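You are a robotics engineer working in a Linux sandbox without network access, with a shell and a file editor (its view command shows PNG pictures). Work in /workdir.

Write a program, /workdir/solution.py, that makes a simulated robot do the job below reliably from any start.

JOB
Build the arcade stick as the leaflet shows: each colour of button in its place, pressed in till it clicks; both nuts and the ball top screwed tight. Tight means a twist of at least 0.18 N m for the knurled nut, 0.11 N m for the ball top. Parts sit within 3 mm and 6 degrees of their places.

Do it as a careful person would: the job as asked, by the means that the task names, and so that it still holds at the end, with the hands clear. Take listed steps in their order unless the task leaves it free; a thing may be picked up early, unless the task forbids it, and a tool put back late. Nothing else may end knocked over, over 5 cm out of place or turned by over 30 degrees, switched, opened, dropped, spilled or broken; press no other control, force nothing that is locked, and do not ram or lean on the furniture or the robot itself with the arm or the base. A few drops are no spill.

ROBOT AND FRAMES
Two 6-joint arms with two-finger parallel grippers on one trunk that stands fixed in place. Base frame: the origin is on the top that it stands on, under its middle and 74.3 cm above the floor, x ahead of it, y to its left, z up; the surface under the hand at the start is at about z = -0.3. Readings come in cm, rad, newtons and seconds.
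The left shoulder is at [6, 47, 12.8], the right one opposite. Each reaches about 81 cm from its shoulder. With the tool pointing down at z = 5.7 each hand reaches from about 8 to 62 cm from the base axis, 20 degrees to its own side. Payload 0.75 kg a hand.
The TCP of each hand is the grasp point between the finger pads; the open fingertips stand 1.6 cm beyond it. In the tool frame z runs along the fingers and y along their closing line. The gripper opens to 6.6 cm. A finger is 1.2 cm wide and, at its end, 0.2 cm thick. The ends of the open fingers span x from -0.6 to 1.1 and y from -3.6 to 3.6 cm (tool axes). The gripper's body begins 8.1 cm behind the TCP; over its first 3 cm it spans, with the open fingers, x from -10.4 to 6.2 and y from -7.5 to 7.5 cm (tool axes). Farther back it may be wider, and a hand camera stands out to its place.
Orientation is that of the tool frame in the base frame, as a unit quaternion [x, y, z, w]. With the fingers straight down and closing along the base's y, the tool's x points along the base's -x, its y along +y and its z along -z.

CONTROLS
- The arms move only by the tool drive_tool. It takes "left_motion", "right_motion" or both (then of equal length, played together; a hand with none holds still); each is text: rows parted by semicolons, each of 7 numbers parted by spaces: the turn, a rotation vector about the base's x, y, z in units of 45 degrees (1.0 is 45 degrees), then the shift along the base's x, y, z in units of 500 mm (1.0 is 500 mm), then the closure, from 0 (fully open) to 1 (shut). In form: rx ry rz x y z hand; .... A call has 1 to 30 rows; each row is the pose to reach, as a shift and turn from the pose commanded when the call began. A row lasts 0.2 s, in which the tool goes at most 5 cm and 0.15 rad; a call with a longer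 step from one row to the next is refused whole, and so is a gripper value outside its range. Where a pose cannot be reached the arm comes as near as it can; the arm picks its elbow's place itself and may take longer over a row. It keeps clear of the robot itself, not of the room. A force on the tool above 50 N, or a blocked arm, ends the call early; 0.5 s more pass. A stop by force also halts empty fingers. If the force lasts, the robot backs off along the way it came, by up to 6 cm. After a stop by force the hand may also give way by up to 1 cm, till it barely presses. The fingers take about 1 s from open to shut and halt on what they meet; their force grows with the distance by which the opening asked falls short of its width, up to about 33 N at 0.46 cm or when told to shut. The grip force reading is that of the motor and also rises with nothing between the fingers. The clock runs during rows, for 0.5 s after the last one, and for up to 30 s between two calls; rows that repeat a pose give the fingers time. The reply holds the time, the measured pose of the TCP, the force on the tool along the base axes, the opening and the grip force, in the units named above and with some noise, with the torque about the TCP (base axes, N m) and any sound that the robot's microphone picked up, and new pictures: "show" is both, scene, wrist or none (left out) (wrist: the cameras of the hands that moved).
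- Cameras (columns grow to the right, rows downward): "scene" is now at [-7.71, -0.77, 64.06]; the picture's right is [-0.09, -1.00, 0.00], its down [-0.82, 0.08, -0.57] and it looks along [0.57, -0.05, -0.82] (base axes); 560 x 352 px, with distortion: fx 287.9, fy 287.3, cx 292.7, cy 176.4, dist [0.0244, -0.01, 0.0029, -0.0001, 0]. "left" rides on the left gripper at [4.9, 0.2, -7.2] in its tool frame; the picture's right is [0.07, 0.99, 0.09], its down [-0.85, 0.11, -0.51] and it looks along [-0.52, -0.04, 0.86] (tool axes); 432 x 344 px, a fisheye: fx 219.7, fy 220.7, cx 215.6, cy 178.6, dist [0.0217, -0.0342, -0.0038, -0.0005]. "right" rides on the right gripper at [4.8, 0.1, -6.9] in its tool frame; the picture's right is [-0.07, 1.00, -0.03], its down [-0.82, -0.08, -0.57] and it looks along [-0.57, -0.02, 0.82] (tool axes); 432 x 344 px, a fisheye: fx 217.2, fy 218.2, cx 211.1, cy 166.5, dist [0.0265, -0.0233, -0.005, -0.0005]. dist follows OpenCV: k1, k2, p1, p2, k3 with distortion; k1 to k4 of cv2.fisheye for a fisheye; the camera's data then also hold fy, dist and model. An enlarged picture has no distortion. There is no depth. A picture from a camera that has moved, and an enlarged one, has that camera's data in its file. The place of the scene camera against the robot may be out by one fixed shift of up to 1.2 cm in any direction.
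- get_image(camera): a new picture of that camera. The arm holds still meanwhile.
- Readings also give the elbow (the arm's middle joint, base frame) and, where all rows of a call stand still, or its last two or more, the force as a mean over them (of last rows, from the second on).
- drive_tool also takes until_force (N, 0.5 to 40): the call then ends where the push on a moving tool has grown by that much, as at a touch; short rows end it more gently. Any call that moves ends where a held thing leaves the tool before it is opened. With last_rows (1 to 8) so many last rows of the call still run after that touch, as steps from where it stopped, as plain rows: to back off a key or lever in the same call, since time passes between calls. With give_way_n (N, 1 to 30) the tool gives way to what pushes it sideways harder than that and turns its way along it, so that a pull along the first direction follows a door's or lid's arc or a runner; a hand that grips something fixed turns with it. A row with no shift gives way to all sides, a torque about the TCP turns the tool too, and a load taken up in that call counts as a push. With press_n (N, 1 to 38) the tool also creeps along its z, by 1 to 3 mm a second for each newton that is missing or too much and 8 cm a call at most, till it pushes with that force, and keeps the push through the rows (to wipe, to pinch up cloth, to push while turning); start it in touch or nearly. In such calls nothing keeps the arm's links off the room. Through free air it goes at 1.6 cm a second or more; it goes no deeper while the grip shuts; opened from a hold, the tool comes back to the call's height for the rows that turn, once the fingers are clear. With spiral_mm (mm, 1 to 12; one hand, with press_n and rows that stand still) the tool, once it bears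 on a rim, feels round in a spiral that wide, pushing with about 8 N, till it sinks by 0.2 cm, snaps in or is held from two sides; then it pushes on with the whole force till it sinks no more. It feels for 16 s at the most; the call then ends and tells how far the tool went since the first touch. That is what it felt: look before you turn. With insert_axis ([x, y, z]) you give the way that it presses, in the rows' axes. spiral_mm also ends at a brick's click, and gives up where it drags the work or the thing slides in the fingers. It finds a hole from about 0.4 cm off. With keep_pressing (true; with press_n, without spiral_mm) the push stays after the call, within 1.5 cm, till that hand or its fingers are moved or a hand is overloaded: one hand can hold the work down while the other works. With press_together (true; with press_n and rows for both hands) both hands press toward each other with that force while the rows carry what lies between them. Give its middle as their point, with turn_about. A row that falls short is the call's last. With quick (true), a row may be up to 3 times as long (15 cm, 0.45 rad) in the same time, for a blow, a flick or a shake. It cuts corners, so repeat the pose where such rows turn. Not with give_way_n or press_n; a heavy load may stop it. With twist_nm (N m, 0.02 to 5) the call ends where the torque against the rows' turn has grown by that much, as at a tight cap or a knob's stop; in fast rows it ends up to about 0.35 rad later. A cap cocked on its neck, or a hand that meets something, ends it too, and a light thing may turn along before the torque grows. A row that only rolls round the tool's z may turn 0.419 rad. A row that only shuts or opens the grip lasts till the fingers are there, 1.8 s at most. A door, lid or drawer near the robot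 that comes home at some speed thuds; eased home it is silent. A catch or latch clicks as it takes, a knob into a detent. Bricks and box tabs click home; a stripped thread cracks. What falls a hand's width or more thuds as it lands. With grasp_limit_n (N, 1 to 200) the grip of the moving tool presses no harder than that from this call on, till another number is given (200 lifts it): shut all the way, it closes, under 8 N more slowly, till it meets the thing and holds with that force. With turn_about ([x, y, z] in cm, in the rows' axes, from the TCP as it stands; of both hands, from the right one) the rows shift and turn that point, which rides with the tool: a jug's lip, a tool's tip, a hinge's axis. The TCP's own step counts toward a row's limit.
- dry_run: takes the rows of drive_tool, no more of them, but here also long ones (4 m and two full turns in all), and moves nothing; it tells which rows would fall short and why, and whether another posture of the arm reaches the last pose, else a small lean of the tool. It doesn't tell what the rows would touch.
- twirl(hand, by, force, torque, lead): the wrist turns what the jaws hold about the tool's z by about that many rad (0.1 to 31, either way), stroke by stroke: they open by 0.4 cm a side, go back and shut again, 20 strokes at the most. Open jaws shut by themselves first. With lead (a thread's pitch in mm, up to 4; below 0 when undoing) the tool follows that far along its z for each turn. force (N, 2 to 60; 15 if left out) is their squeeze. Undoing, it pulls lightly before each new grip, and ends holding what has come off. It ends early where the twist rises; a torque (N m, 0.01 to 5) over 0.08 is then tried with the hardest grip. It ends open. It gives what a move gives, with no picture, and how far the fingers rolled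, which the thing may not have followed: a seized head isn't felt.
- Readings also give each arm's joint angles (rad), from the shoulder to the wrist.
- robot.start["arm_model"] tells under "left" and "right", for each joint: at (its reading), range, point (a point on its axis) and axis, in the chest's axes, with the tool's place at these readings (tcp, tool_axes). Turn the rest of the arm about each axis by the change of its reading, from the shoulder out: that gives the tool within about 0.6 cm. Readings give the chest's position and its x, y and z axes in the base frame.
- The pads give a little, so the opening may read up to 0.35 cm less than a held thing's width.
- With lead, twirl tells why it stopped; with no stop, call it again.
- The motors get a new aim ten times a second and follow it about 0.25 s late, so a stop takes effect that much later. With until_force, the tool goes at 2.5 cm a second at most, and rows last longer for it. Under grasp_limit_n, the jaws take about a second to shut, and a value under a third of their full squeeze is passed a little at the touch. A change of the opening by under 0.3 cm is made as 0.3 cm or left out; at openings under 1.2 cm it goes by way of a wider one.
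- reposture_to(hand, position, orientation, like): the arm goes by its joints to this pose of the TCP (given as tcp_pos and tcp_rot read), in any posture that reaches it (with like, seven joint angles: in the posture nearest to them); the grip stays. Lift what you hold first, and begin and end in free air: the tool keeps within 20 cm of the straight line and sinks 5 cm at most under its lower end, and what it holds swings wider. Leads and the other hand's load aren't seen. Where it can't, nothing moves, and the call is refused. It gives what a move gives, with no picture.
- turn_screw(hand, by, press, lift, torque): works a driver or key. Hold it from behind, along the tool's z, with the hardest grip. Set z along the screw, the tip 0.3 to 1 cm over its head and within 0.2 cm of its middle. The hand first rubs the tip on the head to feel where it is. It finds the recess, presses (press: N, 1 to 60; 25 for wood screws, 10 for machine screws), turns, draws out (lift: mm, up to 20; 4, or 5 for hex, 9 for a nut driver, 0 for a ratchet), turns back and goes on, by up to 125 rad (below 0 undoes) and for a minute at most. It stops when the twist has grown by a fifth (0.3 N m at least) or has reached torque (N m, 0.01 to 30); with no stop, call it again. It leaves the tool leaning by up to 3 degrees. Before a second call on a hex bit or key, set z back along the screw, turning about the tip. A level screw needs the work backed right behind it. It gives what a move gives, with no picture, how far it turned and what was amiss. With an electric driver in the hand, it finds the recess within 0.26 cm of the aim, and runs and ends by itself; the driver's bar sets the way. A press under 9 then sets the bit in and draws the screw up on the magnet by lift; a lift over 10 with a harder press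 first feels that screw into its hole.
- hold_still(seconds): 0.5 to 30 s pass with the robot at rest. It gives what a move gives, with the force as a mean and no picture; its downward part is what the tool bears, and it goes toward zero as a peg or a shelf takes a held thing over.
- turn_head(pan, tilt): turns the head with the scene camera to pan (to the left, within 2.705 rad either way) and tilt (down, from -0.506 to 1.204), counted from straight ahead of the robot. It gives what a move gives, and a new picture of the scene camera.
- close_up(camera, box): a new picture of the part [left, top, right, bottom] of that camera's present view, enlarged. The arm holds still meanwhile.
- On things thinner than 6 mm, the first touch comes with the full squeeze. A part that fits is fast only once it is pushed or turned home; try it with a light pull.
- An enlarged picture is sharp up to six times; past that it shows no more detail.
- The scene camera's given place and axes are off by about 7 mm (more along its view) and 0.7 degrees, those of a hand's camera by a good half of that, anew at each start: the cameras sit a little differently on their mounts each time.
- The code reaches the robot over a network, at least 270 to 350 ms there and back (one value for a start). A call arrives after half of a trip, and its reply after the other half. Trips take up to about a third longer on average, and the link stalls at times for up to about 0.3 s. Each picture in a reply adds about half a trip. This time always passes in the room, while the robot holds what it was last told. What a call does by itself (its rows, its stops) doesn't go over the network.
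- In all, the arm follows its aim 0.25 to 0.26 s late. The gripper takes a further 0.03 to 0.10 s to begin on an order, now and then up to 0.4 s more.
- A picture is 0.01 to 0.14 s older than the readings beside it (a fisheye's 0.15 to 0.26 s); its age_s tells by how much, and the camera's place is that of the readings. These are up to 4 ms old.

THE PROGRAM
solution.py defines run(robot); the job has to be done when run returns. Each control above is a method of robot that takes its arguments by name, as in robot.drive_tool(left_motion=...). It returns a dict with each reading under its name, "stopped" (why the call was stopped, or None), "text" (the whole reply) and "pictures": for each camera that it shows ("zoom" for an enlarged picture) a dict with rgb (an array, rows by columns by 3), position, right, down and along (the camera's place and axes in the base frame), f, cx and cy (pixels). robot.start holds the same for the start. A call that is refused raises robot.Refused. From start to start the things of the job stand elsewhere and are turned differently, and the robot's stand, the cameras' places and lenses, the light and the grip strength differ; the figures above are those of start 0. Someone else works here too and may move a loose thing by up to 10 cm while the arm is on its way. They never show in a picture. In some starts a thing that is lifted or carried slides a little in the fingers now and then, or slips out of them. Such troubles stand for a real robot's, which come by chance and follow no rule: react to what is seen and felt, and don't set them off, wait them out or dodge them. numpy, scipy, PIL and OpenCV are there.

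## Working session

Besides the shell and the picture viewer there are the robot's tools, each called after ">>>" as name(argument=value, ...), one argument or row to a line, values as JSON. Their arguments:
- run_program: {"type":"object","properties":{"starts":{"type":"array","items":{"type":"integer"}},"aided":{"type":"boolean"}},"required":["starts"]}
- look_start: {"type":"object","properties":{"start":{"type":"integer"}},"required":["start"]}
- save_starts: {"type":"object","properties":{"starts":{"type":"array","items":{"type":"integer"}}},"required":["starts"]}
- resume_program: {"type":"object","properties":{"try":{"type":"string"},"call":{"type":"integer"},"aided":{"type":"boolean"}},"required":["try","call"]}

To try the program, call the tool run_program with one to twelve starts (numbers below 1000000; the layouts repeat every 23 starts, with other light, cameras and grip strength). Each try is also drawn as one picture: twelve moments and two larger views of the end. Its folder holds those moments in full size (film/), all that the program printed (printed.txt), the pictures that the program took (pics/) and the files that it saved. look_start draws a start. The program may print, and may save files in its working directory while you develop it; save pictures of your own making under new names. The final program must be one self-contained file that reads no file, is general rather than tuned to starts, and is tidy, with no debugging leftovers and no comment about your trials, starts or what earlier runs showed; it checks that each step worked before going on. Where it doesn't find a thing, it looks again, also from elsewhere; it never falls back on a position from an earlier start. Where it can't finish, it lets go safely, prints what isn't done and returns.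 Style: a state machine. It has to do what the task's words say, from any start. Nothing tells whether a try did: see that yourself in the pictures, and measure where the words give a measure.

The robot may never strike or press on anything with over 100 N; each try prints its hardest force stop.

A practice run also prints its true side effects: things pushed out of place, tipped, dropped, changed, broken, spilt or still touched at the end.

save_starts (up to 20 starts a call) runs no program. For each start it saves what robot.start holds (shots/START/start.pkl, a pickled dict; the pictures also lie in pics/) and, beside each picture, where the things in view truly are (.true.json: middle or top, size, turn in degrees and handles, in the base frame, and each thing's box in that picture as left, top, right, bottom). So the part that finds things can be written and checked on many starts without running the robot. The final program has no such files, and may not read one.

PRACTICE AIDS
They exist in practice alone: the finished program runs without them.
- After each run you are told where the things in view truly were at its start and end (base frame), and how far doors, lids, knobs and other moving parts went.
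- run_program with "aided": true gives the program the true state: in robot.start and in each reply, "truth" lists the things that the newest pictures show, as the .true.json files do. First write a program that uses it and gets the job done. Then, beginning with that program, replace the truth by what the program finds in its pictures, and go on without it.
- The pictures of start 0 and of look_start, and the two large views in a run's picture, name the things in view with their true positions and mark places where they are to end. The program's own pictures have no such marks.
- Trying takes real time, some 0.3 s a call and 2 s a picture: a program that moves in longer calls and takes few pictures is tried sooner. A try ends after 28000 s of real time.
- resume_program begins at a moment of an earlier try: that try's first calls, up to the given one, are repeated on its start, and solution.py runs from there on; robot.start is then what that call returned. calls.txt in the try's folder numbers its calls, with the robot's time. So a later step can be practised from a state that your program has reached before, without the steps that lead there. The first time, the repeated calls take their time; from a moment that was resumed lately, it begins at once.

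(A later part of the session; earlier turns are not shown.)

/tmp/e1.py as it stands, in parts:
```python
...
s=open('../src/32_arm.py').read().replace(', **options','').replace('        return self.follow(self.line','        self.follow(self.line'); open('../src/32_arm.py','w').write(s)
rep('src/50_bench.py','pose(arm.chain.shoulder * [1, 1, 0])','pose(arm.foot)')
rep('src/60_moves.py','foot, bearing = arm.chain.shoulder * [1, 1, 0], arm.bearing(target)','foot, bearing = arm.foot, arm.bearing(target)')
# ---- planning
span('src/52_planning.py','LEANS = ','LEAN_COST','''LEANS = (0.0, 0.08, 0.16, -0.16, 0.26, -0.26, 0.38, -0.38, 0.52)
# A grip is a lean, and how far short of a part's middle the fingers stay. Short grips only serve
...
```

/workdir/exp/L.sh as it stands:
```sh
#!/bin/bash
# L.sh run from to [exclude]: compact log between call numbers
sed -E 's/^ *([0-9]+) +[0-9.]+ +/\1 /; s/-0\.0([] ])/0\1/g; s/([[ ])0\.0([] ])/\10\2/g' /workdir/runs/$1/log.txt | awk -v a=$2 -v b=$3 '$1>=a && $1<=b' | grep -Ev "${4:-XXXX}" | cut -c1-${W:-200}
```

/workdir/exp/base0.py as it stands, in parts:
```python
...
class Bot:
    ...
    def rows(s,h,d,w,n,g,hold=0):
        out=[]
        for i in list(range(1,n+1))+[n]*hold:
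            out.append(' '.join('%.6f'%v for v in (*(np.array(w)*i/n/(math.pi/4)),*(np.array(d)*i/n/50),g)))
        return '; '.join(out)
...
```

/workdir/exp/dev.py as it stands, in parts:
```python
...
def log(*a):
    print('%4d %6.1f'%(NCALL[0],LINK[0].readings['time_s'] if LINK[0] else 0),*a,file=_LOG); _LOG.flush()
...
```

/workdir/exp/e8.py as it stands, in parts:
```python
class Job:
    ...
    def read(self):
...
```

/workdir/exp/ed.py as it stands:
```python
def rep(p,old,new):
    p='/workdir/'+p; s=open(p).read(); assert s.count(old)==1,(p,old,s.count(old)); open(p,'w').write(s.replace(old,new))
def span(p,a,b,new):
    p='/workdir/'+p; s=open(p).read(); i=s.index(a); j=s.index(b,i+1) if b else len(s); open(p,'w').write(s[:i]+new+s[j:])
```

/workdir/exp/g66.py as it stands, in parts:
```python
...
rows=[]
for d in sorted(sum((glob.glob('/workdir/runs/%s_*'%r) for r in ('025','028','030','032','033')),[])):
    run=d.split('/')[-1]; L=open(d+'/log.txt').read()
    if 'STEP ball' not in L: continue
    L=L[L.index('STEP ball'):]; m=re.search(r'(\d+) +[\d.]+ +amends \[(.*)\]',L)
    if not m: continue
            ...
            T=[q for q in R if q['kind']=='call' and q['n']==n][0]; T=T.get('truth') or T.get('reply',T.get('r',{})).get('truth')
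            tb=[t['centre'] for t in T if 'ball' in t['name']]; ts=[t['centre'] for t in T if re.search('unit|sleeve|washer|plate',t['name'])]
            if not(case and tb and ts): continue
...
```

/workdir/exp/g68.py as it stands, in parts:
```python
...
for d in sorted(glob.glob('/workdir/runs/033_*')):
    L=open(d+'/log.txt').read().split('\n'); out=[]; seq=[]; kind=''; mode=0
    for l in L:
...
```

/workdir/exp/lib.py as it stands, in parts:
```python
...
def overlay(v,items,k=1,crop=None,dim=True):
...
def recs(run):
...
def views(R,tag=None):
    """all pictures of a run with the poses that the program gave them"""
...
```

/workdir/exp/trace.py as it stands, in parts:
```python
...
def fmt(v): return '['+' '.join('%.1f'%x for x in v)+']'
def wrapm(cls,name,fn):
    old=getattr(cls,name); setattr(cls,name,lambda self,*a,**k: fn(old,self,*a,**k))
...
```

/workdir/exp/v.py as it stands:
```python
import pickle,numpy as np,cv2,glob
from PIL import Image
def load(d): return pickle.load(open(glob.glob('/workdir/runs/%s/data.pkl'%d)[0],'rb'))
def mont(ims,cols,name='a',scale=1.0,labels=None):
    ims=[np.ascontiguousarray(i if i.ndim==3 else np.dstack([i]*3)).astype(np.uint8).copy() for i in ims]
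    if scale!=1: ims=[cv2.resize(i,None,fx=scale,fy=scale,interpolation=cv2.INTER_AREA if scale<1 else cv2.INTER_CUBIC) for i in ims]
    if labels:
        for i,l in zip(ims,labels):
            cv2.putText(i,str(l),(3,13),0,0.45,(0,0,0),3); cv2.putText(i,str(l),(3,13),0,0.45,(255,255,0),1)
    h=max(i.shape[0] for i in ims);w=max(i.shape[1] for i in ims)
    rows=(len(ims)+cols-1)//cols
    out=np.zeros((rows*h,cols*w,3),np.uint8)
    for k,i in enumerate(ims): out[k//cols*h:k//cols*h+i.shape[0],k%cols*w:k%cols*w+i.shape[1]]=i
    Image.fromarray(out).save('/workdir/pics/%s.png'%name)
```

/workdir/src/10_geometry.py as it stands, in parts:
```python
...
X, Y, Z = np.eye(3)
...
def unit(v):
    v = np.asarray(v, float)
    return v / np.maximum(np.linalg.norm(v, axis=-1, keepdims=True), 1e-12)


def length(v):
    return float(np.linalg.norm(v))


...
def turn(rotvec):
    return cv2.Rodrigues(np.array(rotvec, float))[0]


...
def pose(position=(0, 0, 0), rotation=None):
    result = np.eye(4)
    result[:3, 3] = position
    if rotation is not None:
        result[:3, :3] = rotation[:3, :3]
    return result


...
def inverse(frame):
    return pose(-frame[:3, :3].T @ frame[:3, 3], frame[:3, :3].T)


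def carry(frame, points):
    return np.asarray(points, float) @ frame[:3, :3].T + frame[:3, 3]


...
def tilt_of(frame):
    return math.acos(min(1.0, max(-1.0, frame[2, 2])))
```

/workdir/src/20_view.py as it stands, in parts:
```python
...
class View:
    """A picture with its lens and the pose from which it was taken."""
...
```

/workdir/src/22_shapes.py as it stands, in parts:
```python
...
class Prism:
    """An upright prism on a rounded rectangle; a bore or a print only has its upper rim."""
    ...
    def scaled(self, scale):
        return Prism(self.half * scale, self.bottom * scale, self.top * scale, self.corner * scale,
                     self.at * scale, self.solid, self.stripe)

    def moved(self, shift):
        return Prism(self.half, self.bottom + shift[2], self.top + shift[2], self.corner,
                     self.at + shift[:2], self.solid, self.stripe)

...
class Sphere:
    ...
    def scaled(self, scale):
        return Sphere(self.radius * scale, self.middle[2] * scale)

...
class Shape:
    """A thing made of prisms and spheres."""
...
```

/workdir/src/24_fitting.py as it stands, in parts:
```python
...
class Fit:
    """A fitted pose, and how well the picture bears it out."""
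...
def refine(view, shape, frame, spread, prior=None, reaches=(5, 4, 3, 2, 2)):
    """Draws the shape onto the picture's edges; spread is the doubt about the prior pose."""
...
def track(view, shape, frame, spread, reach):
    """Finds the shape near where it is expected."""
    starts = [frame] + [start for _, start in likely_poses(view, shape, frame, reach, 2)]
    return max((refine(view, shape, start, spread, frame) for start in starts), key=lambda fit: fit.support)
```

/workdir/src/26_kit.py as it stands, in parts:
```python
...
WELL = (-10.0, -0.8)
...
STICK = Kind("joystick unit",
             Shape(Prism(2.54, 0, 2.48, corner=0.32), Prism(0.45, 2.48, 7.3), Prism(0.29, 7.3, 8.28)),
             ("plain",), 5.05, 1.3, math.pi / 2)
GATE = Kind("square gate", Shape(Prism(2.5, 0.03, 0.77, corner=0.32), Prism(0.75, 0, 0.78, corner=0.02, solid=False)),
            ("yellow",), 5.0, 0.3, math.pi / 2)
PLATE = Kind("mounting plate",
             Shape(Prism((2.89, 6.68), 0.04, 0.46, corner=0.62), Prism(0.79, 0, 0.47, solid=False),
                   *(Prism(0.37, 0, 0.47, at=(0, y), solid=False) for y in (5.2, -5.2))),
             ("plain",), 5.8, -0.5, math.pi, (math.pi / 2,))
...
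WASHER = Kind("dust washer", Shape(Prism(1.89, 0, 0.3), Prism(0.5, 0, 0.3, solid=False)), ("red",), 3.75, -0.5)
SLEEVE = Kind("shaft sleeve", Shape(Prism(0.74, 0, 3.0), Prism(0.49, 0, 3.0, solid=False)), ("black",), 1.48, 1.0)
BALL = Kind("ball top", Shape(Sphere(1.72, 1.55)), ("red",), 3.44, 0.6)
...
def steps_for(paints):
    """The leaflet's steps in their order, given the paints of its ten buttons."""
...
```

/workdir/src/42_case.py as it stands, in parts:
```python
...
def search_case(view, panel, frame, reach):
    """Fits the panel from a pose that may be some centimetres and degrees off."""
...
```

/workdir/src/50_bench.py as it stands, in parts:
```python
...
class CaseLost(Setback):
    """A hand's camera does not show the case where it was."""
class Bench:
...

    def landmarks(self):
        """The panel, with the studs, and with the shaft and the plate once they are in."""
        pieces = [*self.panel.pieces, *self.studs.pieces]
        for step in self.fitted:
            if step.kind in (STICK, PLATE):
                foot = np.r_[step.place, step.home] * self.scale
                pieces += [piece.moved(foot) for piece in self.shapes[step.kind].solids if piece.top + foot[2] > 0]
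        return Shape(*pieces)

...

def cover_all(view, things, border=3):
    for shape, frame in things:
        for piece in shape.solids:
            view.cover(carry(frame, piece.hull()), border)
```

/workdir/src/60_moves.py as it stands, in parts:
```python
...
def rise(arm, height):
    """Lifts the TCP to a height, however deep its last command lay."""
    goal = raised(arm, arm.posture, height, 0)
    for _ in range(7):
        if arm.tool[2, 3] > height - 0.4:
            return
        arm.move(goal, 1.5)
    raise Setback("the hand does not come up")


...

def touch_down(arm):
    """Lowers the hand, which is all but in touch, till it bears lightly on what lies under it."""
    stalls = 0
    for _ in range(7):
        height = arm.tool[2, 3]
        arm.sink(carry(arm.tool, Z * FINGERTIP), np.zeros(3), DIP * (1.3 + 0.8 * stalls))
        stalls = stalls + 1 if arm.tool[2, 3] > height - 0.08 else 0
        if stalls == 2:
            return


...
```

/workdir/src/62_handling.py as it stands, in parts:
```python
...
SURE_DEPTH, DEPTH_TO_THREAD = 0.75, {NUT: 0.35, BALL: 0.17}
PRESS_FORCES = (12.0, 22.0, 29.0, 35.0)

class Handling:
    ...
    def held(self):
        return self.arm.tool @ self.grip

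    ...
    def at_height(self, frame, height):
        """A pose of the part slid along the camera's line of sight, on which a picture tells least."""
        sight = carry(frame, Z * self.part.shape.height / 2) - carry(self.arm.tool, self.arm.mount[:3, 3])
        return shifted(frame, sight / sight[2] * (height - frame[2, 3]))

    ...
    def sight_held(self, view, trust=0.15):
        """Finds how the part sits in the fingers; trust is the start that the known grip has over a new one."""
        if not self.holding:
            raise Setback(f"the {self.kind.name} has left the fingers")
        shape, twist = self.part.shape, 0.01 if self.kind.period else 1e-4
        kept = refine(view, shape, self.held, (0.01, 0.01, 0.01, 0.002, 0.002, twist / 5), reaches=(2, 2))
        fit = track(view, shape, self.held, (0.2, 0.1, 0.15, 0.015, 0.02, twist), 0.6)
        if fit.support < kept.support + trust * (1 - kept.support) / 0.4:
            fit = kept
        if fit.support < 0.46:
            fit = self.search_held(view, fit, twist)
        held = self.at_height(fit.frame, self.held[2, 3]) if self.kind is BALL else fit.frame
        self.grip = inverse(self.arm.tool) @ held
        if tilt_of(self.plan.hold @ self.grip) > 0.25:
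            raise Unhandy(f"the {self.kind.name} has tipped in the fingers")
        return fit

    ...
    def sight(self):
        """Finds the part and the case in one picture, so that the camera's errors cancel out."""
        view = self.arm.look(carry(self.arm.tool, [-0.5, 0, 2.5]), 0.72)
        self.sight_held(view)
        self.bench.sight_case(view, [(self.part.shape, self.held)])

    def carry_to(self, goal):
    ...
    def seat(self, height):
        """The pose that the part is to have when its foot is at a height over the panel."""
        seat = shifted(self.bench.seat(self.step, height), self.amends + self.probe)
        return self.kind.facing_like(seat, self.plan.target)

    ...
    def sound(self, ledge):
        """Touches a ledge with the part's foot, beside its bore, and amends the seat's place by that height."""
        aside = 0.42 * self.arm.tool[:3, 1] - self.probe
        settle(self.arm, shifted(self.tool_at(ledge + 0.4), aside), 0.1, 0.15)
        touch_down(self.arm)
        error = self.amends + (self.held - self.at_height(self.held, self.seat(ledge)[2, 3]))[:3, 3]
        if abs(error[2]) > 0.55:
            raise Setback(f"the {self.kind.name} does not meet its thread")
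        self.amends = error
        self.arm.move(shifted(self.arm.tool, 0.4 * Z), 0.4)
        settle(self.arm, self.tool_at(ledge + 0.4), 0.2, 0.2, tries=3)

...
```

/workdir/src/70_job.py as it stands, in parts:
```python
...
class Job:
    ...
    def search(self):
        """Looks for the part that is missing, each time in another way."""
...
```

View /workdir/pics/a.png

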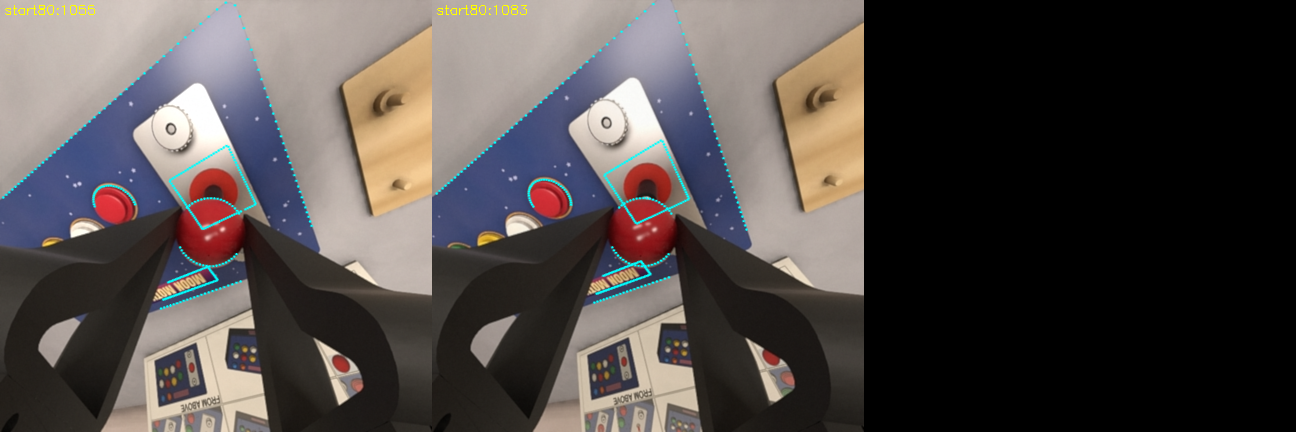

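```bash
cd /workdir/exp; grep -n "def overlay" -A14 lib.py; cat > g69.py <<'EOF'
"""g69.py run:n,n : ball sight with the shaft's stack drawn"""
from lib import *
ims=[]
for arg in sys.argv[1:]:
    run,ns=arg.split(':'); R=recs(run); sc=[r['scale'] for r in R if r['kind']=='cal'][0]; ns=[int(n) for n in ns.split(',')]
    for v in views([r for r in R if r['n'] in ns or r['kind']=='cal']):
        F={r['name']:r['frame'] for r in R if r['kind']=='fit' and r['n']==v.n}; c=F['case']
        it=[(BALL.shape.scaled(sc),F['ball top'])]+[(s.kind.shape.scaled(sc),c@pose(np.r_[s.place,s.home]*sc)) for s in steps_for(['red']*10)[12:16]]
        im=overlay(v,it,k=2.5,dim=False); ims.append(im[150:700,300:750])
        print(tilt_of(c)*57,c[:3,3],sc,[ (t['centre'],t.get('size')) for q in R if q['kind']=='call' and q['n']==v.n for t in q['truth'] if 'case' in t['name']])
mont(ims,3,'a')
EOF
python3 g69.py 033_start80:1083,1131
```

```text
8:def overlay(v,items,k=1,crop=None,dim=True):
9-    im=np.clip(v.rgb,0,255).astype('u1').copy()
10-    if dim: im[v.clear==0]=im[v.clear==0]*0.7+np.array([0,40,0])
11-    im=cv2.resize(im,None,fx=k,fy=k,interpolation=cv2.INTER_CUBIC); A=[]
12-    for sh,fr in items:
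13-        _,px,_,_=outline_in(v,sh,fr); px=px[v.shows(px)]; A.append(px)
14-        for p in px: cv2.circle(im,tuple(np.rint(((p+.5)*k-.5)*16).astype(int).tolist()),10,(0,255,255),-1,cv2.LINE_AA,4)
15-    if crop and len(A[0]):
16-        c=(A[0].min(0)+A[0].max(0))/2*k; r=int((A[0].max(0)-A[0].min(0)).max()*.62*k)
17-        im=cv2.resize(cv2.getRectSubPix(im,(2*r,2*r),tuple(map(float,c))),(crop,crop),interpolation=cv2.INTER_AREA)
18-    return im
19-def geofit(make,x0,obs,sig,reaches=(5,4,3,2,2)):
20-    """obs: list of [view, frame, scale, spread, prior]; fits the shape parameters over all views (Schur on the poses)"""
21-    x=np.array(x0,float); n=len(x)
22-    for reach in reaches:
0.8856421424924311 [33.59 -7.34  4.31] 0.9681426534775129 [([33.7, -7.5, 2.7], [31.0, 18.4, 6.8])]
0.9578372523080301 [33.61 -7.34  4.29] 0.9681426534775129 [([33.7, -7.5, 2.7], [31.0, 18.4, 6.8])]
```

View /workdir/pics/a.png

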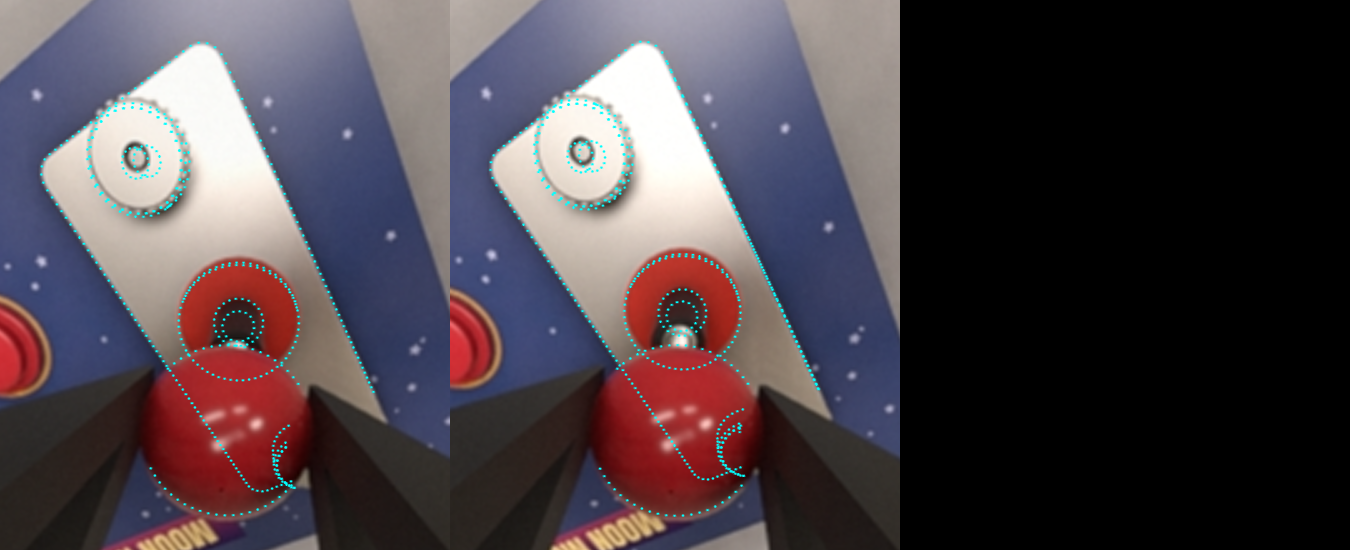

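```bash
cd /workdir/exp; sed -n 1,163p ../src/22_shapes.py | grep -n "def \|class \|\"\"\"" | head -50; cat > g70.py <<'EOF'
"""ball: error with the shaft's top fitted directly"""
from lib import *
import re
D=[]
for d in sorted(sum((glob.glob('/workdir/runs/%s_*'%r) for r in ('025','028','030','032','033')),[])):
    run=d.split('/')[-1]; L=open(d+'/log.txt').read()
    if 'STEP ball' not in L: continue
    L=L[L.index('STEP ball'):]; R=recs(run); sc=[r['scale'] for r in R if r['kind']=='cal'][0]
    for part in L.split('STEP ')[1:]:
        m=re.search(r'(\d+) +[\d.]+ +amends \[(.*)\]',part)
        if not m or 'tilt 90' in part: continue
        am=np.array(m[2].split(),float)
        for mm in re.finditer(r'(\d+) +[\d.]+ +sight miss \[(.*?)\] z (\S+)',part[:m.start()]):
            n=int(mm[1]); F={r['name']:r['frame'] for r in R if r['kind']=='fit' and r['n']==n}
            T=[q for q in R if q['kind']=='call' and q['n']==n][0]['truth']
            tb=[t['centre'] for t in T if 'ball' in t['name']]; ts=[t['centre'] for t in T if re.search('unit|sleeve|washer|plate',t['name'])]
            if not(tb and ts): continue
            v=views([q for q in R if q['n']==n or q['kind']=='cal'])[0]
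            D.append(dict(run=run,g=int(m[1]),n=n,v=v,F=F,sc=sc,true=np.array(tb[0])-np.mean(ts,0),am=am/10,miss=np.array(mm[2].split(),float)[:2]/10,z=float(mm[3]),X=part.count('catches')))
import dill
EOF
sed -i 's/^import dill/for d in D: d["v"]=dict(d["v"].__dict__)\npickle.dump(D,open("\/tmp\/balls.pkl","wb")); print(len(D),np.percentile([d["z"] for d in D],[0,10,25,50,75,90,100]))/' g70.py; python3 g70.py
```

```text
8:class Prism:
9:    """An upright prism on a rounded rectangle; a bore or a print only has its upper rim."""
11:    def __init__(self, half, bottom, top, corner=None, at=(0.0, 0.0), solid=True, stripe=False):
18:    def _outline(self):
29:        def at(distances):
34:    def scaled(self, scale):
38:    def moved(self, shift):
42:    def ring(self, height):
45:    def hull(self):
48:    def _flat_distance(self, points):
52:    def distance(self, points):
58:    def edges(self, eye):
59:        """Points on the rims and on the upright outlines, with their directions."""
73:    def hides(self, points, eye):
82:class Sphere:
83:    """A ball whose middle lies at a height on the upright axis."""
87:    def __init__(self, radius, height):
91:    def scaled(self, scale):
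94:    def hull(self):
99:    def distance(self, points):
102:    def edges(self, eye):
110:    def hides(self, points, eye):
114:class Shape:
115:    """A thing made of prisms and spheres."""
117:    def __init__(self, *pieces):
124:    def scaled(self, scale):
127:    def distance(self, points):
130:    def edges(self, eye):
131:        """Visible edge points, their directions, and which of them are printed stripes."""
141:class Fingers:
142:    """The two fingers in the tool frame, at a given opening."""
152:    def __init__(self, opening):
155:    def both(self, points):
158:    def edges(self, eye):
100 [4.63 5.19 5.27 5.77 6.29 6.58 7.8 ]
```

```bash
cd /workdir/exp; sed -n 56,80p ../src/22_shapes.py; cat > g71.py <<'EOF'
from lib import *
D=pickle.load(open('/tmp/balls.pkl','rb'))
TIP=Prism(0.29,-1.0,0.0); SL=[Prism(0.74,-4.1,-1.1)]; SH=Prism(0.45,-1.1,-1.0); WA=Prism(1.89,-4.4,-4.1)
opts={'none':None,'tip':[TIP],'sl+tip':SL+[TIP],'sl+sh+tip':SL+[SH,TIP],'wa':[WA]+SL,'all':SL+[SH,TIP,WA]}
res={k:[] for k in opts}; ims=[]
for d in D:
    if d['z']<5.85: continue
    v=View.__new__(View); v.__dict__.update(d['v']); sc=d['sc']; c=d['F']['case']; b=d['F']['ball top']
    cover_all(v,[(BALL.shape.scaled(sc),b)],border=2)
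    S=c@pose(np.r_[WELL,4.9]*sc); foot=carry(c,np.r_[WELL,d['z']]*sc)-np.r_[d['miss'],0]
    s=unit((b[:3,3]-v.eye)*[1,1,0]); M=np.array([s,np.cross(Z,s)])[:,:2]
    B=foot+b[:3,2]*1.55*sc
    for k,p in opts.items():
        f=Fit(S,1) if p is None else track(v,Shape(*p).scaled(sc),S,(0.12,0.12,1e-3,1e-4,1e-4,1e-4),0.25)
        e=M@(d['true']-(B-f.frame[:3,3]))[:2]*10; a=M@d['am'][:2]*10
        res[k].append((*e,*(e+a),f.support,*(M@(f.frame-S)[:2,3]*10)))
        if k=='sl+sh+tip':
            if d['X'] or length(e+a)>1.7: print(d['run'],d['n'],np.round(res['none'][-1][:4],1),np.round(res[k][-1],1),d['X']); ims.append(overlay(v,[(Shape(*p).scaled(sc),f.frame)],k=4,crop=150,dim=False))
for k,r in res.items(): r=np.array(r); print(k,len(r),r.mean(0),r.std(0))
mont(ims[:16],8,'a')
EOF
python3 g71.py
```

```text
        return outside + np.minimum(np.maximum(aside, above), 0)

    def edges(self, eye):
        """Points on the rims and on the upright outlines, with their directions."""
        along = np.c_[self.along, np.zeros(len(self.rim))]
        if not self.solid:
            return self.ring(self.top), along
        points, directions = [self.hull()], [along, along]
        facing = np.cross(along, eye - self.ring(0))[:, 2]
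        heights = np.arange(self.bottom + EDGE_SPACING, self.top - EDGE_SPACING / 2, EDGE_SPACING)
        for i in np.flatnonzero(facing * np.roll(facing, 1) < 0):
            share = facing[i] / (facing[i] - facing[i - 1])
            foot = self.rim[i] + share * (self.rim[i - 1] - self.rim[i])
            points.append(np.c_[np.tile(foot, (len(heights), 1)), heights])
            directions.append(np.tile(Z, (len(heights), 1)))
        return np.vstack(points), np.vstack(directions)

    def hides(self, points, eye):
        levels = np.array([[self.bottom], [self.top]]) - points[:, 2]
        enter, leave = np.clip(np.sort(levels / (eye[2] - points[:, 2] + 1e-9), axis=0), 0, 1)
        leave = np.minimum(leave, enter + 2 * length(self.half) / length(eye))
        shares = enter[:, None] + (leave - enter)[:, None] * np.linspace(0.03, 1, 9)
        inside = self._flat_distance(points[:, None] + shares[..., None] * (eye - points)[:, None])
        return (leave - enter > 1e-5) & (inside.min(1) < -0.005)

028_start24 936 [ 0.8  0.7 -1.9  0.7] [-0.1  0.4 -2.8  0.4  0.7 -0.9 -0.3] 0
030_start54 944 [1.9 0.6 2.  0.6] [ 1.6  0.6  1.7  0.6  0.8 -0.3  0. ] 0
030_start57 881 [1.4 0.5 2.2 0.5] [ 1.9  0.5  2.7  0.4  0.9  0.5 -0. ] 0
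030_start60 866 [1.4 0.6 1.9 0.6] [-0.5  0.8 -0.   0.8  0.8 -1.9  0.1] 5
030_start61 880 [2.1 0.7 0.4 0.7] [2.5 2.  0.8 2.  0.7 0.3 1.3] 0
030_start65 1085 [-0.7 -0.6  1.3 -0.6] [-1.  -0.7  0.9 -0.7  0.8 -0.4 -0.1] 1
032_start77 962 [ 0.3 -0.3  0.5 -0.3] [1.  1.3 1.2 1.3 1.  0.7 1.6] 0
033_start104 921 [1.8 0.9 1.2 0.9] [ 1.6  0.4  1.   0.5  0.8 -0.2 -0.4] 1
033_start106 844 [0.6 0.  2.  0.1] [ 0.4  0.6  1.8  0.7  0.8 -0.2  0.6] 4
033_start107 966 [0.9 0.4 0.1 0.4] [ 0.6  2.1 -0.2  2.   1.  -0.3  1.6] 0
033_start111 929 [-1.7 -0.6  1.6 -0.5] [-1.4 -0.1  1.9 -0.1  0.7  0.3  0.4] 0
033_start72 978 [0.9 0.9 0.7 0.9] [-0.4  1.1 -0.6  1.1  0.9 -1.3  0.2] 1
033_start80 911 [0.6 0.9 2.  0.9] [-0.7  0.7  0.7  0.7  0.8 -1.3 -0.2] 5
033_start80 1051 [ 1.1 -0.3  2.4 -0.4] [-1.  -0.4  0.4 -0.5  0.8 -2.  -0.1] 3
033_start97 986 [0.3 1.  0.9 1. ] [0.3 2.4 0.9 2.4 0.7 0.  1.4] 0
none 49 [0.68 0.25 0.75 0.25 1.   0.   0.  ] [1.1  0.54 0.98 0.54 0.   0.   0.  ]
tip 49 [ 0.35  0.08  0.42  0.07  0.19 -0.33 -0.17] [1.45 0.91 1.1  0.9  0.3  0.77 0.65]
sl+tip 49 [ 0.62  0.35  0.69  0.34  0.76 -0.06  0.09] [1.13 0.76 0.86 0.76 0.25 0.76 0.68]
sl+sh+tip 49 [ 0.48  0.32  0.55  0.31  0.76 -0.2   0.06] [1.14 0.73 0.88 0.73 0.25 0.79 0.67]
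wa 49 [ 0.57  0.32  0.64  0.31  0.89 -0.11  0.06] [1.1  0.65 0.79 0.65 0.15 0.62 0.53]
all 49 [ 0.52  0.3   0.59  0.3   0.88 -0.16  0.05] [1.1  0.64 0.78 0.64 0.15 0.64 0.54]
```

View /workdir/pics/a.png

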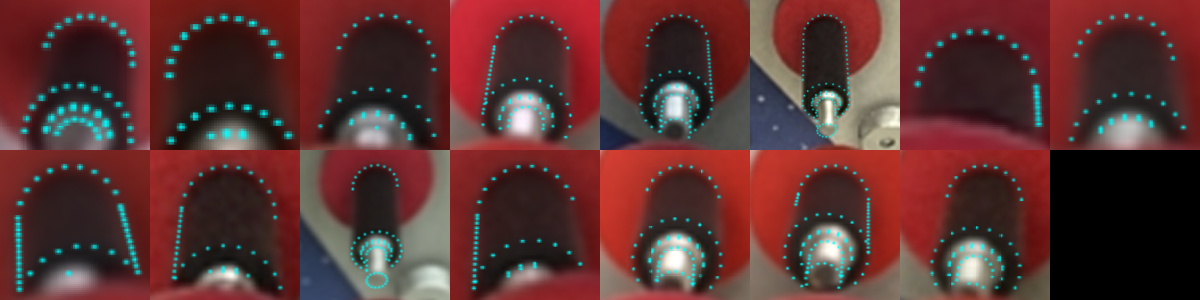

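```bash
cd /workdir/exp; cat > g72.py <<'EOF'
"""where the ball/nut truly was aimed at each try (along, across sight; mm), and the outcome"""
from lib import *
import re
kind=sys.argv[1]; nm={'ball':'ball top','knur':'knurled nut'}[kind]; rows=[]
for d in sorted(sum((glob.glob('/workdir/runs/%s_*'%r) for r in sys.argv[2:]),[])):
    run=d.split('/')[-1]; L=open(d+'/log.txt').read(); R=None; out=[]
    for part in L.split('STEP ')[1:]:
        if not part.startswith(kind) or 'tilt 90' in part: continue
        R=R or recs(run); am=np.zeros(2); e=None
        for l in part.split('\n'):
            mm=re.search(r'(\d+) +[\d.]+ +sight miss \[(.*?)\] z (\S+)',l)
            if mm:
                n=int(mm[1]); C=[q for q in R if q['kind']=='call' and q['n']==n][0]; T=C['truth']
                tb=[t['centre'] for t in T if 'ball' in t['name']]; ts=[t['centre'] for t in T if re.search('unit|sleeve|washer|plate',t['name'])]
                tool=[q for q in R if q['kind']=='view' and q['n']==n][0]['tool']; s=unit(-tool[:3,0]*[1,1,0]); M=np.array([s,np.cross(Z,s)])[:,:2]
                e=(np.array(tb[0])-np.mean(ts,0))[:2]*10+np.array(mm[2].split(),float)[:2]-am; first=None
            m=re.search(r'amends \[(.*)\]',l)
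            if m: am=np.array(m[1].split(),float)[:2]; first=None; ms=[]
            m=re.search(r'(sink|trim) .*miss \[(.*?)\] z (\S+)',l)
            if m and e is not None and 'ms' in dir() and float(m[3])<5.0: ms.append(np.array(m[2].split(),float)[:2])
            if 'catches' in l or 'release' in l:
                near=min(length(e+am-q) for q in ms); out.append('%s(%.1f %.1f|%.1f %.1f)'%('X' if 'catches' in l else 'ok',*(M@(e+am)),length(e+am-ms[0]),near))
    print(run[4:],' '.join(out))
EOF
python3 g72.py ball 033
```

```text
start102 ok(0.4 0.4|0.4 0.4)
start104 X(1.0 1.2|2.3 1.9) ok(1.1 1.3|1.4 1.1)
start106 X(2.7 0.5|2.2 1.6) X(2.5 1.9|3.7 3.7) X(3.6 1.1|3.4 3.4) X(0.9 3.1|2.9 2.1) ok(1.2 -0.7|0.7 0.5)
start107 ok(0.3 0.7|0.7 0.7)
start111 ok(1.4 -0.8|0.1 0.1)
start72 X(1.2 -0.0|2.0 0.3) ok(0.8 -0.1|0.9 0.8)
start80 X(1.0 0.4|0.2 0.2) X(1.3 0.8|1.1 1.1) X(2.5 0.2|2.9 1.8) X(0.9 1.7|1.7 1.7) X(0.6 -1.0|1.4 1.3) X(3.2 0.5|3.0 2.8) X(2.4 0.5|1.6 1.6) X(3.7 -0.0|2.0 2.0) ok(1.7 1.1|1.4 1.4)
start87 
start93 ok(1.9 -0.8|0.3 0.3)
start97 ok(1.1 1.2|1.9 0.5)
start98 ok(0.3 0.1|0.8 0.1)
start99 ok(0.8 0.8|1.3 0.2)
```

```bash
cd /workdir/exp; cat > g73.py <<'EOF'
from lib import *
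D=pickle.load(open('/tmp/balls.pkl','rb'))
ST=Shape(Prism(0.29,-1.0,0.0),Prism(0.74,-4.1,-1.1),Prism(0.45,-1.1,-1.0),Prism(1.89,-4.4,-4.1)); rows=[]
for d in D:
    v=View.__new__(View); v.__dict__.update(d['v']); sc=d['sc']; c=d['F']['case']; b=d['F']['ball top']
    S=c@pose(np.r_[WELL,4.9]*sc); foot=carry(c,np.r_[WELL,d['z']]*sc)-np.r_[d['miss'],0]; used=pose(foot,b)
    free=track(v,BALL.shape.scaled(sc),used,(0.2,0.1,0.15,0.015,0.02,1e-4),0.6).frame
    cover_all(v,[(BALL.shape.scaled(sc),b)],border=2)
    S2=track(v,ST.scaled(sc),S,(0.12,0.12,1e-3,1e-4,1e-4,1e-4),0.25).frame
    s=unit((b[:3,3]-v.eye)*[1,1,0]); M=np.array([s,np.cross(Z,s)])[:,:2]*10
    B=carry(used,Z*1.55*sc); B2=carry(free,Z*1.55*sc)
    rows.append(np.r_[M@(d['true']-(B-S[:3,3]))[:2],M@(B2-B)[:2],M@(S2-S)[:2,3],M@d['am'][:2],d['z']])
A=np.array(rows)
for nm,k in(('high',A[:,8]>=5.85),('low',A[:,8]<5.85)):
    for ax in(0,1):
        e,f,s,a=A[k][:,ax:8:2].T; X=np.c_[np.ones(len(e)),f,-s,-a]; c=np.linalg.lstsq(X,e,rcond=None)[0]
        print(nm,ax,'coef',c,'sd %.2f'%(e-X@c).std(),' '.join('%s %.2f±%.2f'%(n,x.mean(),x.std()) for n,x in(('now',e+a),('free',e-f),('free+st',e-f+s),('half',e-f/2+a/2),('half+st',e-f/2+a/2+s),('half+st/2',e-f/2+a/2+s/2),('.7a+st/2',e+.7*a+s/2),('.7a',e+.7*a))))
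EOF
python3 g73.py
```

```text
high 0 coef [0.37 0.56 0.83 0.41] sd 0.55 now 0.75±0.98 free 0.31±0.84 free+st 0.15±0.70 half 0.53±0.78 half+st 0.37±0.57 half+st/2 0.45±0.60 .7a+st/2 0.65±0.72 .7a 0.73±0.87
high 1 coef [ 0.24  0.56  0.53 -1.32] sd 0.47 now 0.25±0.54 free 0.17±0.63 free+st 0.22±0.53 half 0.21±0.54 half+st 0.26±0.54 half+st/2 0.23±0.47 .7a+st/2 0.27±0.53 .7a 0.25±0.54
low 0 coef [0.4  0.67 0.77 0.41] sd 0.63 now 0.58±1.03 free 0.40±0.84 free+st 0.32±0.77 half 0.49±0.81 half+st 0.41±0.66 half+st/2 0.45±0.67 .7a+st/2 0.54±0.81 .7a 0.58±0.93
low 1 coef [ 0.17  0.93  0.9  -3.3 ] sd 0.53 now 0.15±0.64 free 0.06±0.71 free+st 0.15±0.54 half 0.11±0.65 half+st 0.19±0.58 half+st/2 0.15±0.55 .7a+st/2 0.20±0.61 .7a 0.15±0.64
```

```bash
cd /workdir/exp; cat > g74.py <<'EOF'
"""nut: true error against the sounding's lateral amend"""
from lib import *
import re
rows=[]
for d in sorted(glob.glob('/workdir/runs/03[34]_*')):
    run=d.split('/')[-1]; L=open(d+'/log.txt').read(); R=recs(run); sc=[r['scale'] for r in R if r['kind']=='cal'][0]
    for part in L.split('STEP ')[1:]:
        m=re.search(r'(\d+) +[\d.]+ +amends \[(.*)\]',part)
        if not m or not part.startswith('knur'): continue
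        am=np.array(m[2].split(),float); E=[]
        for mm in re.finditer(r'(\d+) +[\d.]+ +sight miss \[(.*?)\] z (\S+)',part[:m.start()]):
            n=int(mm[1]); F={r['name']:r['frame'] for r in R if r['kind']=='fit' and r['n']==n}; b=F['knurled nut']
            T=[q for q in R if q['kind']=='call' and q['n']==n][0]['truth']; V=[q for q in R if q['kind']=='view' and q['n']==n][0]
            tn=min((t for t in T if 'nut' in t['name']),key=lambda t:length(t['centre']-b[:3,3])); tp=[t for t in T if 'plate' in t['name']][0]
            if not rows and not E: print(tp)
            yaw=math.radians([v for k,v in tp.items() if 'turn' in k or 'yaw' in k][0])
            st=min((np.array(tp['centre'])+5.2*sc*turn(Z*(yaw+k*math.pi/2))@X for k in range(4)),key=lambda p:length(p-b[:3,3]))
            s=unit((b[:3,3]-V['pose'][:3,3])*[1,1,0]); M=np.array([s,np.cross(Z,s)])[:,:2]
            E.append(M@((tn['centre']-st)[:2]*10+np.array(mm[2].split(),float)[:2]))
        rows.append((*np.mean(E,0),am[:2]@s[:2]))
A=np.array(rows); print(len(A),A.mean(0),A.std(0),np.polyfit(A[:,2],A[:,0],1),[(k,round((A[:,0]+k*A[:,2]).std(),2)) for k in(0,.25,.5,.75,1)])
EOF
python3 g74.py
```

```text
{'name': 'mounting plate', 'centre': [38.2, 1.7, 5.5], 'size': [6.3, 14.5, 0.5], 'yaw': -84.0, 'tilt': 0, 'foot_top_z': [5.2, 5.8]}
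22 [ 0.35  0.36 -0.15] [0.67 0.75 0.72] [-0.59  0.26] [(0, np.float64(0.67)), (0.25, np.float64(0.57)), (0.5, np.float64(0.51)), (0.75, np.float64(0.52)), (1, np.float64(0.59))]
```

```bash
cd /workdir/exp; cat > _e.py <<'EOF'
from ed import *
rep('src/62_handling.py','''        held = self.at_height(fit.frame, self.held[2, 3]) if self.kind is BALL else fit.frame
        self.grip = inverse(self.arm.tool) @ held
''','''        self.grip = inverse(self.arm.tool) @ fit.frame
''')
rep('src/62_handling.py','''        self.bench.sight_case(view, [(self.part.shape, self.held)])
''','''        cover_all(view, [(self.part.shape, self.held)])
        self.bench.sight_case(view)
        if self.kind is BALL:
            self.bench.sight_shaft(view)
''')
rep('src/62_handling.py','''        touch_down(self.arm)
        error = self.amends + (self.held - self.at_height(self.held, self.seat(ledge)[2, 3]))[:3, 3]
''','''        touch_down(self.arm, firmness=3)
        error = (self.held - self.at_height(self.held, self.bench.seat(self.step, ledge)[2, 3]))[:3, 3]
''')
rep('src/62_handling.py','''        self.amends = error
''','''        self.amends = error * [SIGHT_SHARE, SIGHT_SHARE, 1.0]
''')
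rep('src/62_handling.py','''PRESS_FORCES =''','''SIGHT_SHARE = 0.5  # so much of an error in height is put down to an error along the camera's line of sight
PRESS_FORCES =''')
rep('src/60_moves.py','def touch_down(arm):','def touch_down(arm, firmness=2):')
rep('src/60_moves.py','''    for _ in range(7):
        height = arm.tool[2, 3]''','''    for _ in range(5 + firmness):
        height = arm.tool[2, 3]''')
rep('src/60_moves.py','if stalls == 2:','if stalls == firmness:')
span('src/50_bench.py','    def landmarks(self):','def cover_all(','''    def showing(self, *kinds):
        """The pieces of some fitted parts that stand out over the panel, in the case's frame."""
        pieces = [piece.moved(np.r_[step.place, step.home] * self.scale)
                  for step in self.fitted if step.kind in kinds for piece in self.shapes[step.kind].solids]
        return [piece for piece in pieces if piece.top > 0]

    def sight_case(self, view):
        """Brings the case's pose in line with a picture of a hand's camera."""
        clear = view.clear.copy()
        cover_all(view, [(self.shapes[step.kind], self.seat(step)) for step in self.fitted
                         if step.kind not in (STICK, GATE, PLATE)], border=1)
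        landmarks = Shape(*self.panel.pieces, *self.studs.pieces, *self.showing(STICK, PLATE))
        fit = track(view, landmarks, self.case, (0.5, 0.5, 0.3, 0.005, 0.005, 0.02), 0.8)
        if fit.support < 0.55:
            fit = search_case(view, landmarks, self.case, 4.0)
        if fit.support < 0.5 or fit.count < 20:
            raise CaseLost("the case is not where it was")
        spread = (0.07, 0.07, 0.02, 0.001, 0.001, 0.008)
        self.case = refine(view, self.panel, fit.frame, spread, reaches=(4, 3, 2)).frame
        view.clear = clear
        return fit

    def sight_shaft(self, view):
        """Shifts the case's pose to where a picture shows the shaft in its washer and its sleeve."""
        shaft = Shape(*self.showing(STICK, WASHER, SLEEVE))
        self.case = track(view, shaft, self.case, (0.12, 0.12, 1e-3, 1e-4, 1e-4, 1e-4), 0.25).frame


''')
EOF
python3 _e.py; cat ed.py; sed -n 34,41p ../src/22_shapes.py; grep -n "def cover" -A12 ../src/20_view.py; grep -n "def edge_maps" -A22 ../src/20_view.py | grep -n "clear\|cache\|_maps"; tail -12 ../src/50_bench.py
cat >> trace.py <<'EOF'
def _ss(old,self,view): c=self.case; old(self,view); log('  shaft',fmt((self.case-c)[:2,3]*10))
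wrapm(Bench,'sight_shaft',_ss)
EOF
cd ..; grep -n "STEP mount" runs/033_start87/log.txt
```

```text
def rep(p,old,new):
    p='/workdir/'+p; s=open(p).read(); assert s.count(old)==1,(p,old,s.count(old)); open(p,'w').write(s.replace(old,new))
def span(p,a,b,new):
    p='/workdir/'+p; s=open(p).read(); i=s.index(a); j=s.index(b,i+1) if b else len(s); open(p,'w').write(s[:i]+new+s[j:])
    def scaled(self, scale):
        return Prism(self.half * scale, self.bottom * scale, self.top * scale, self.corner * scale,
                     self.at * scale, self.solid, self.stripe)

    def moved(self, shift):
        return Prism(self.half, self.bottom + shift[2], self.top + shift[2], self.corner,
                     self.at + shift[:2], self.solid, self.stripe)

97:    def cover(self, points, border=3):
98-        """Marks the picture as covered by the convex body that has these points."""
99-        local = carry(inverse(self.pose), points)
100-        if local[:, 2].max() < 0.5:
101-            return
102-        local[:, 2] = np.maximum(local[:, 2], 0.5)
103-        hull = cv2.convexHull(np.rint(self.project_local(local)).astype(np.int32))
104-        cv2.fillConvexPoly(self.clear, hull, 0)
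105-        cv2.polylines(self.clear, [hull], True, 0, 2 * border)
106-        self._edge_maps = {}
107-
108-    def edge_maps(self, stride):
109-        """How much of an edge of each slant, and of a warm stripe, lies near each pixel."""
1:108:    def edge_maps(self, stride):
3:110-        if stride not in self._edge_maps:
10:117-            clear = np.pad(self.clear[1:-1, 1:-1], 1)
11:118-            self._edge_maps[stride] = np.array([cv2.GaussianBlur(layer * clear, (0, 0), 0.6 * stride) * clear
13:120-        return self._edge_maps[stride]
        return fit

    def sight_shaft(self, view):
        """Shifts the case's pose to where a picture shows the shaft in its washer and its sleeve."""
        shaft = Shape(*self.showing(STICK, WASHER, SLEEVE))
        self.case = track(view, shaft, self.case, (0.12, 0.12, 1e-3, 1e-4, 1e-4, 1e-4), 0.25).frame


def cover_all(view, things, border=3):
    for shape, frame in things:
        for piece in shape.solids:
            view.cover(carry(frame, piece.hull()), border)
317: 464  877.2 STEP mounting plate left cost 1.8 lean -0.00  r 32 45
348: 759 1689.5 STEP mounting plate left cost 2.6 lean -0.00  r 22 45
359: 776 1711.2 STEP mounting plate left cost 4.2 lean 0.16  r 17 45
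365: 812 1821.7 STEP mounting plate left cost 1.8 lean -0.00  r 31 45
```

```bash
cd /workdir; W=170 exp/L.sh 033_start87 464 1000 'dry_run' | awk '{k=$2" "$3" "$4" "$5; if(k!=p) print; p=k}' | cut -c1-150 | head -70; cat runs/033_start87/printed.txt | uniq -c; ls runs/033_start87 runs/033_start87/film
```

```text
464 case 0.74 312 [0.1 0.1 0.2 0 0 0]
464 CHECK 0.01 panel z 4.71 TRUE [-1.9 -0.9] z [4.0, 4.7] tilt 0
464 STEP mounting plate left cost 1.8 lean -0.00  r 32 45
466 hover 0.96 [-0.5 -1.5 -1.7 0.3 0.1 0.1]
467 settle 1 [-1.4 -1.9 0.3]
468 settle 1 [0.6 0 -0.1]
471 held 0.92 [-0.3 0.5 0.6 0 0.1 -0.1] open 5.35/5.43
472 >> drive_tool ['stopped in row 13 (left hand): the held thing left the tool; the commanded pose is now the measured one']
472 SETBACK insert a move was stopped: stopped in row 13 (left hand): the held thing left the tool; the commanded pose is now the measured one
480 search 6 shaf-bla 98 (50,46); ball-red 93 (49,28); dust-red 91 (31,29); moun-pla 90 (38,22); knur-pla 87 (32,46); knur-pla 84 (20,17)
480 SETBACK choose no hand can bring the mounting plate to its place
484 search 6 shaf-bla 98 (50,46); ball-red 93 (49,28); dust-red 91 (31,29); knur-pla 87 (32,46); knur-pla 84 (20,17); moun-pla 74 (38,22)
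484 SETBACK choose no hand can bring the mounting plate to its place
487 search 6 shaf-bla 98 (50,46); ball-red 93 (49,28); dust-red 91 (31,29); knur-pla 87 (32,46); knur-pla 84 (20,17); moun-pla 64 (38,22)
487 SETBACK choose no hand can bring the mounting plate to its place
491 search 6 shaf-bla 98 (50,46); ball-red 93 (49,28); dust-red 91 (31,29); knur-pla 87 (32,46); knur-pla 84 (20,17); moun-pla 55 (38,22)
491 SETBACK choose no hand can bring the mounting plate to its place
494 search 6 shaf-bla 98 (50,46); ball-red 93 (49,28); dust-red 91 (31,29); knur-pla 87 (32,46); knur-pla 84 (20,17); moun-pla 45 (38,22)
494 SETBACK choose no hand can bring the mounting plate to its place
497 search 5 shaf-bla 98 (50,46); ball-red 93 (49,28); dust-red 91 (31,29); knur-pla 87 (32,46); knur-pla 84 (20,17)
514 search 6 ball-red 100 (49,28); shaf-bla 98 (50,46); dust-red 97 (31,29); knur-pla 87 (32,46); knur-pla 84 (20,17); joys-pla 47 (33,22)
599 search 9 ball-red 100 (30,29); ball-red 100 (49,28); shaf-bla 91 (50,46); knur-pla 72 (19,17); knur-pla 69 (32,46); moun-pla 57 (68,31); joys-pla 
599 SETBACK choose no hand can bring the mounting plate to its place
601 search 8 ball-red 100 (30,29); ball-red 100 (49,28); shaf-bla 91 (50,46); knur-pla 72 (19,17); knur-pla 69 (32,46); joys-pla 53 (14,38); joys-pla 
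621 search 9 ball-red 100 (31,29); ball-red 100 (49,28); shaf-bla 91 (50,46); knur-pla 72 (19,17); knur-pla 69 (32,46); joys-pla 53 (14,38); joys-pla 
621 SETBACK choose no hand can bring the mounting plate to its place
623 search 8 ball-red 100 (31,29); ball-red 100 (49,28); shaf-bla 91 (50,46); knur-pla 72 (19,17); knur-pla 69 (32,46); joys-pla 53 (14,38); joys-pla 
751 search 9 ball-red 100 (49,28); shaf-bla 100 (50,46); ball-red 100 (30,29); knur-pla 74 (19,17); knur-pla 72 (31,46); joys-pla 65 (33,22); joys-pla
751 SETBACK choose no hand can bring the mounting plate to its place
759 search 10 ball-red 100 (49,28); shaf-bla 100 (50,46); ball-red 100 (30,29); knur-pla 74 (19,17); knur-pla 72 (31,46); joys-pla 65 (33,22); joys-pl
759 STEP mounting plate left cost 2.6 lean -0.00  r 22 45
761 hover None
761 SETBACK grasp the mounting plate is not where it was
769 search 9 ball-red 100 (49,28); shaf-bla 100 (50,46); ball-red 100 (30,29); knur-pla 74 (19,17); knur-pla 72 (31,46); joys-pla 65 (33,22); joys-pla
776 STEP mounting plate left cost 4.2 lean 0.16  r 17 45
777 >> drive_tool ["left hand out of reach, approached as far as the arm can: row 21 (row 21: the arm would meet the robot's body; short by 2.6 cm and
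778 hover None
778 SETBACK grasp the mounting plate is not where it was
788 search 8 ball-red 100 (49,28); shaf-bla 100 (50,46); ball-red 100 (30,29); knur-pla 74 (19,17); knur-pla 72 (31,46); joys-pla 65 (33,22); joys-pla
812 search 9 shaf-bla 100 (50,46); ball-red 100 (49,28); ball-red 100 (31,29); knur-pla 74 (19,17); knur-pla 72 (31,46); joys-pla 65 (33,22); joys-pla
812 STEP mounting plate left cost 1.8 lean -0.00  r 31 45
814 hover None
814 SETBACK grasp the mounting plate is not where it was
824 search 8 shaf-bla 100 (50,46); ball-red 100 (49,28); ball-red 100 (31,29); knur-pla 74 (19,17); knur-pla 72 (31,46); joys-pla 65 (33,22); joys-pla
      1 GRASP: the red large button is not where it was
      1 INSERT: a move was stopped: stopped in row 13 (left hand): the held thing left the tool; the commanded pose is now the measured one
      8 CHOOSE: no hand can bring the mounting plate to its place
      3 GRASP: the mounting plate is not where it was
      1 The mounting plate is not to be found.
      1 Not done: mounting plate, knurled nut, knurled nut, dust washer, shaft sleeve, ball top
runs/033_start87:
calls.txt
film
film.png
log.txt
pics
printed.txt
rec.pkl
solution.py

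runs/033_start87/film:
00_0s.png
01_143s.png
02_353s.png
03_836s.png
04_1096s.png
05_1403s.png
06_1435s.png
07_1737s.png
08_1973s.png
09_2005s.png
10_2228s.png
11_2534s.png
```

```bash
cd /workdir/exp; cat > _t.py <<'EOF'
from lib import *
R=recs('033_start87'); ims=[]
ns=[q['n'] for q in R if q['kind']=='call' and q['pics'] and 465<=q['n']<=520]; print(ns)
for q in R:
    if q['kind']=='call' and q['n'] in(471,480): print(q['n'],[t for t in q['truth'] if 'plate' in t['name'] or 'case' in t['name'] or 'rest' in t['name']])
for v in views([q for q in R if q['n'] in(471,476,477,501,503) or q['kind']=='cal']): ims.append(cv2.resize(overlay(v,[],dim=False),(380,380)))
mont(ims,4,'a')
EOF
python3 _t.py
```

```text
[466, 471, 476, 477, 478, 479, 480, 481, 482, 483, 484, 485, 486, 487, 488, 489, 490, 491, 492, 493, 494, 495, 496, 497, 499, 501, 503, 505, 507, 509, 511, 514, 516, 517, 518, 519, 520]
471 [{'name': 'arcade stick case', 'centre': [37.0, 3.7, 3.2], 'size': [29.9, 17.8, 6.6], 'yaw': -77.0, 'tilt': 0, 'foot_top_z': [-0.1, 6.5]}, {'name': 'mounting plate', 'centre': [35.2, 36.8, 4.8], 'size': [5.4, 12.5, 0.5], 'yaw': -94.0, 'tilt': 0, 'foot_top_z': [4.5, 5.0]}]
480 [{'name': 'arcade stick case', 'centre': [37.0, 3.7, 3.2], 'size': [29.9, 17.8, 6.6], 'yaw': -77.0, 'tilt': 0, 'foot_top_z': [-0.1, 6.5]}, {'name': 'mounting plate', 'centre': [37.7, 22.5, 0.2], 'size': [5.4, 12.5, 0.5], 'yaw': -83.0, 'tilt': 0, 'foot_top_z': [-0.1, 0.4]}]
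```

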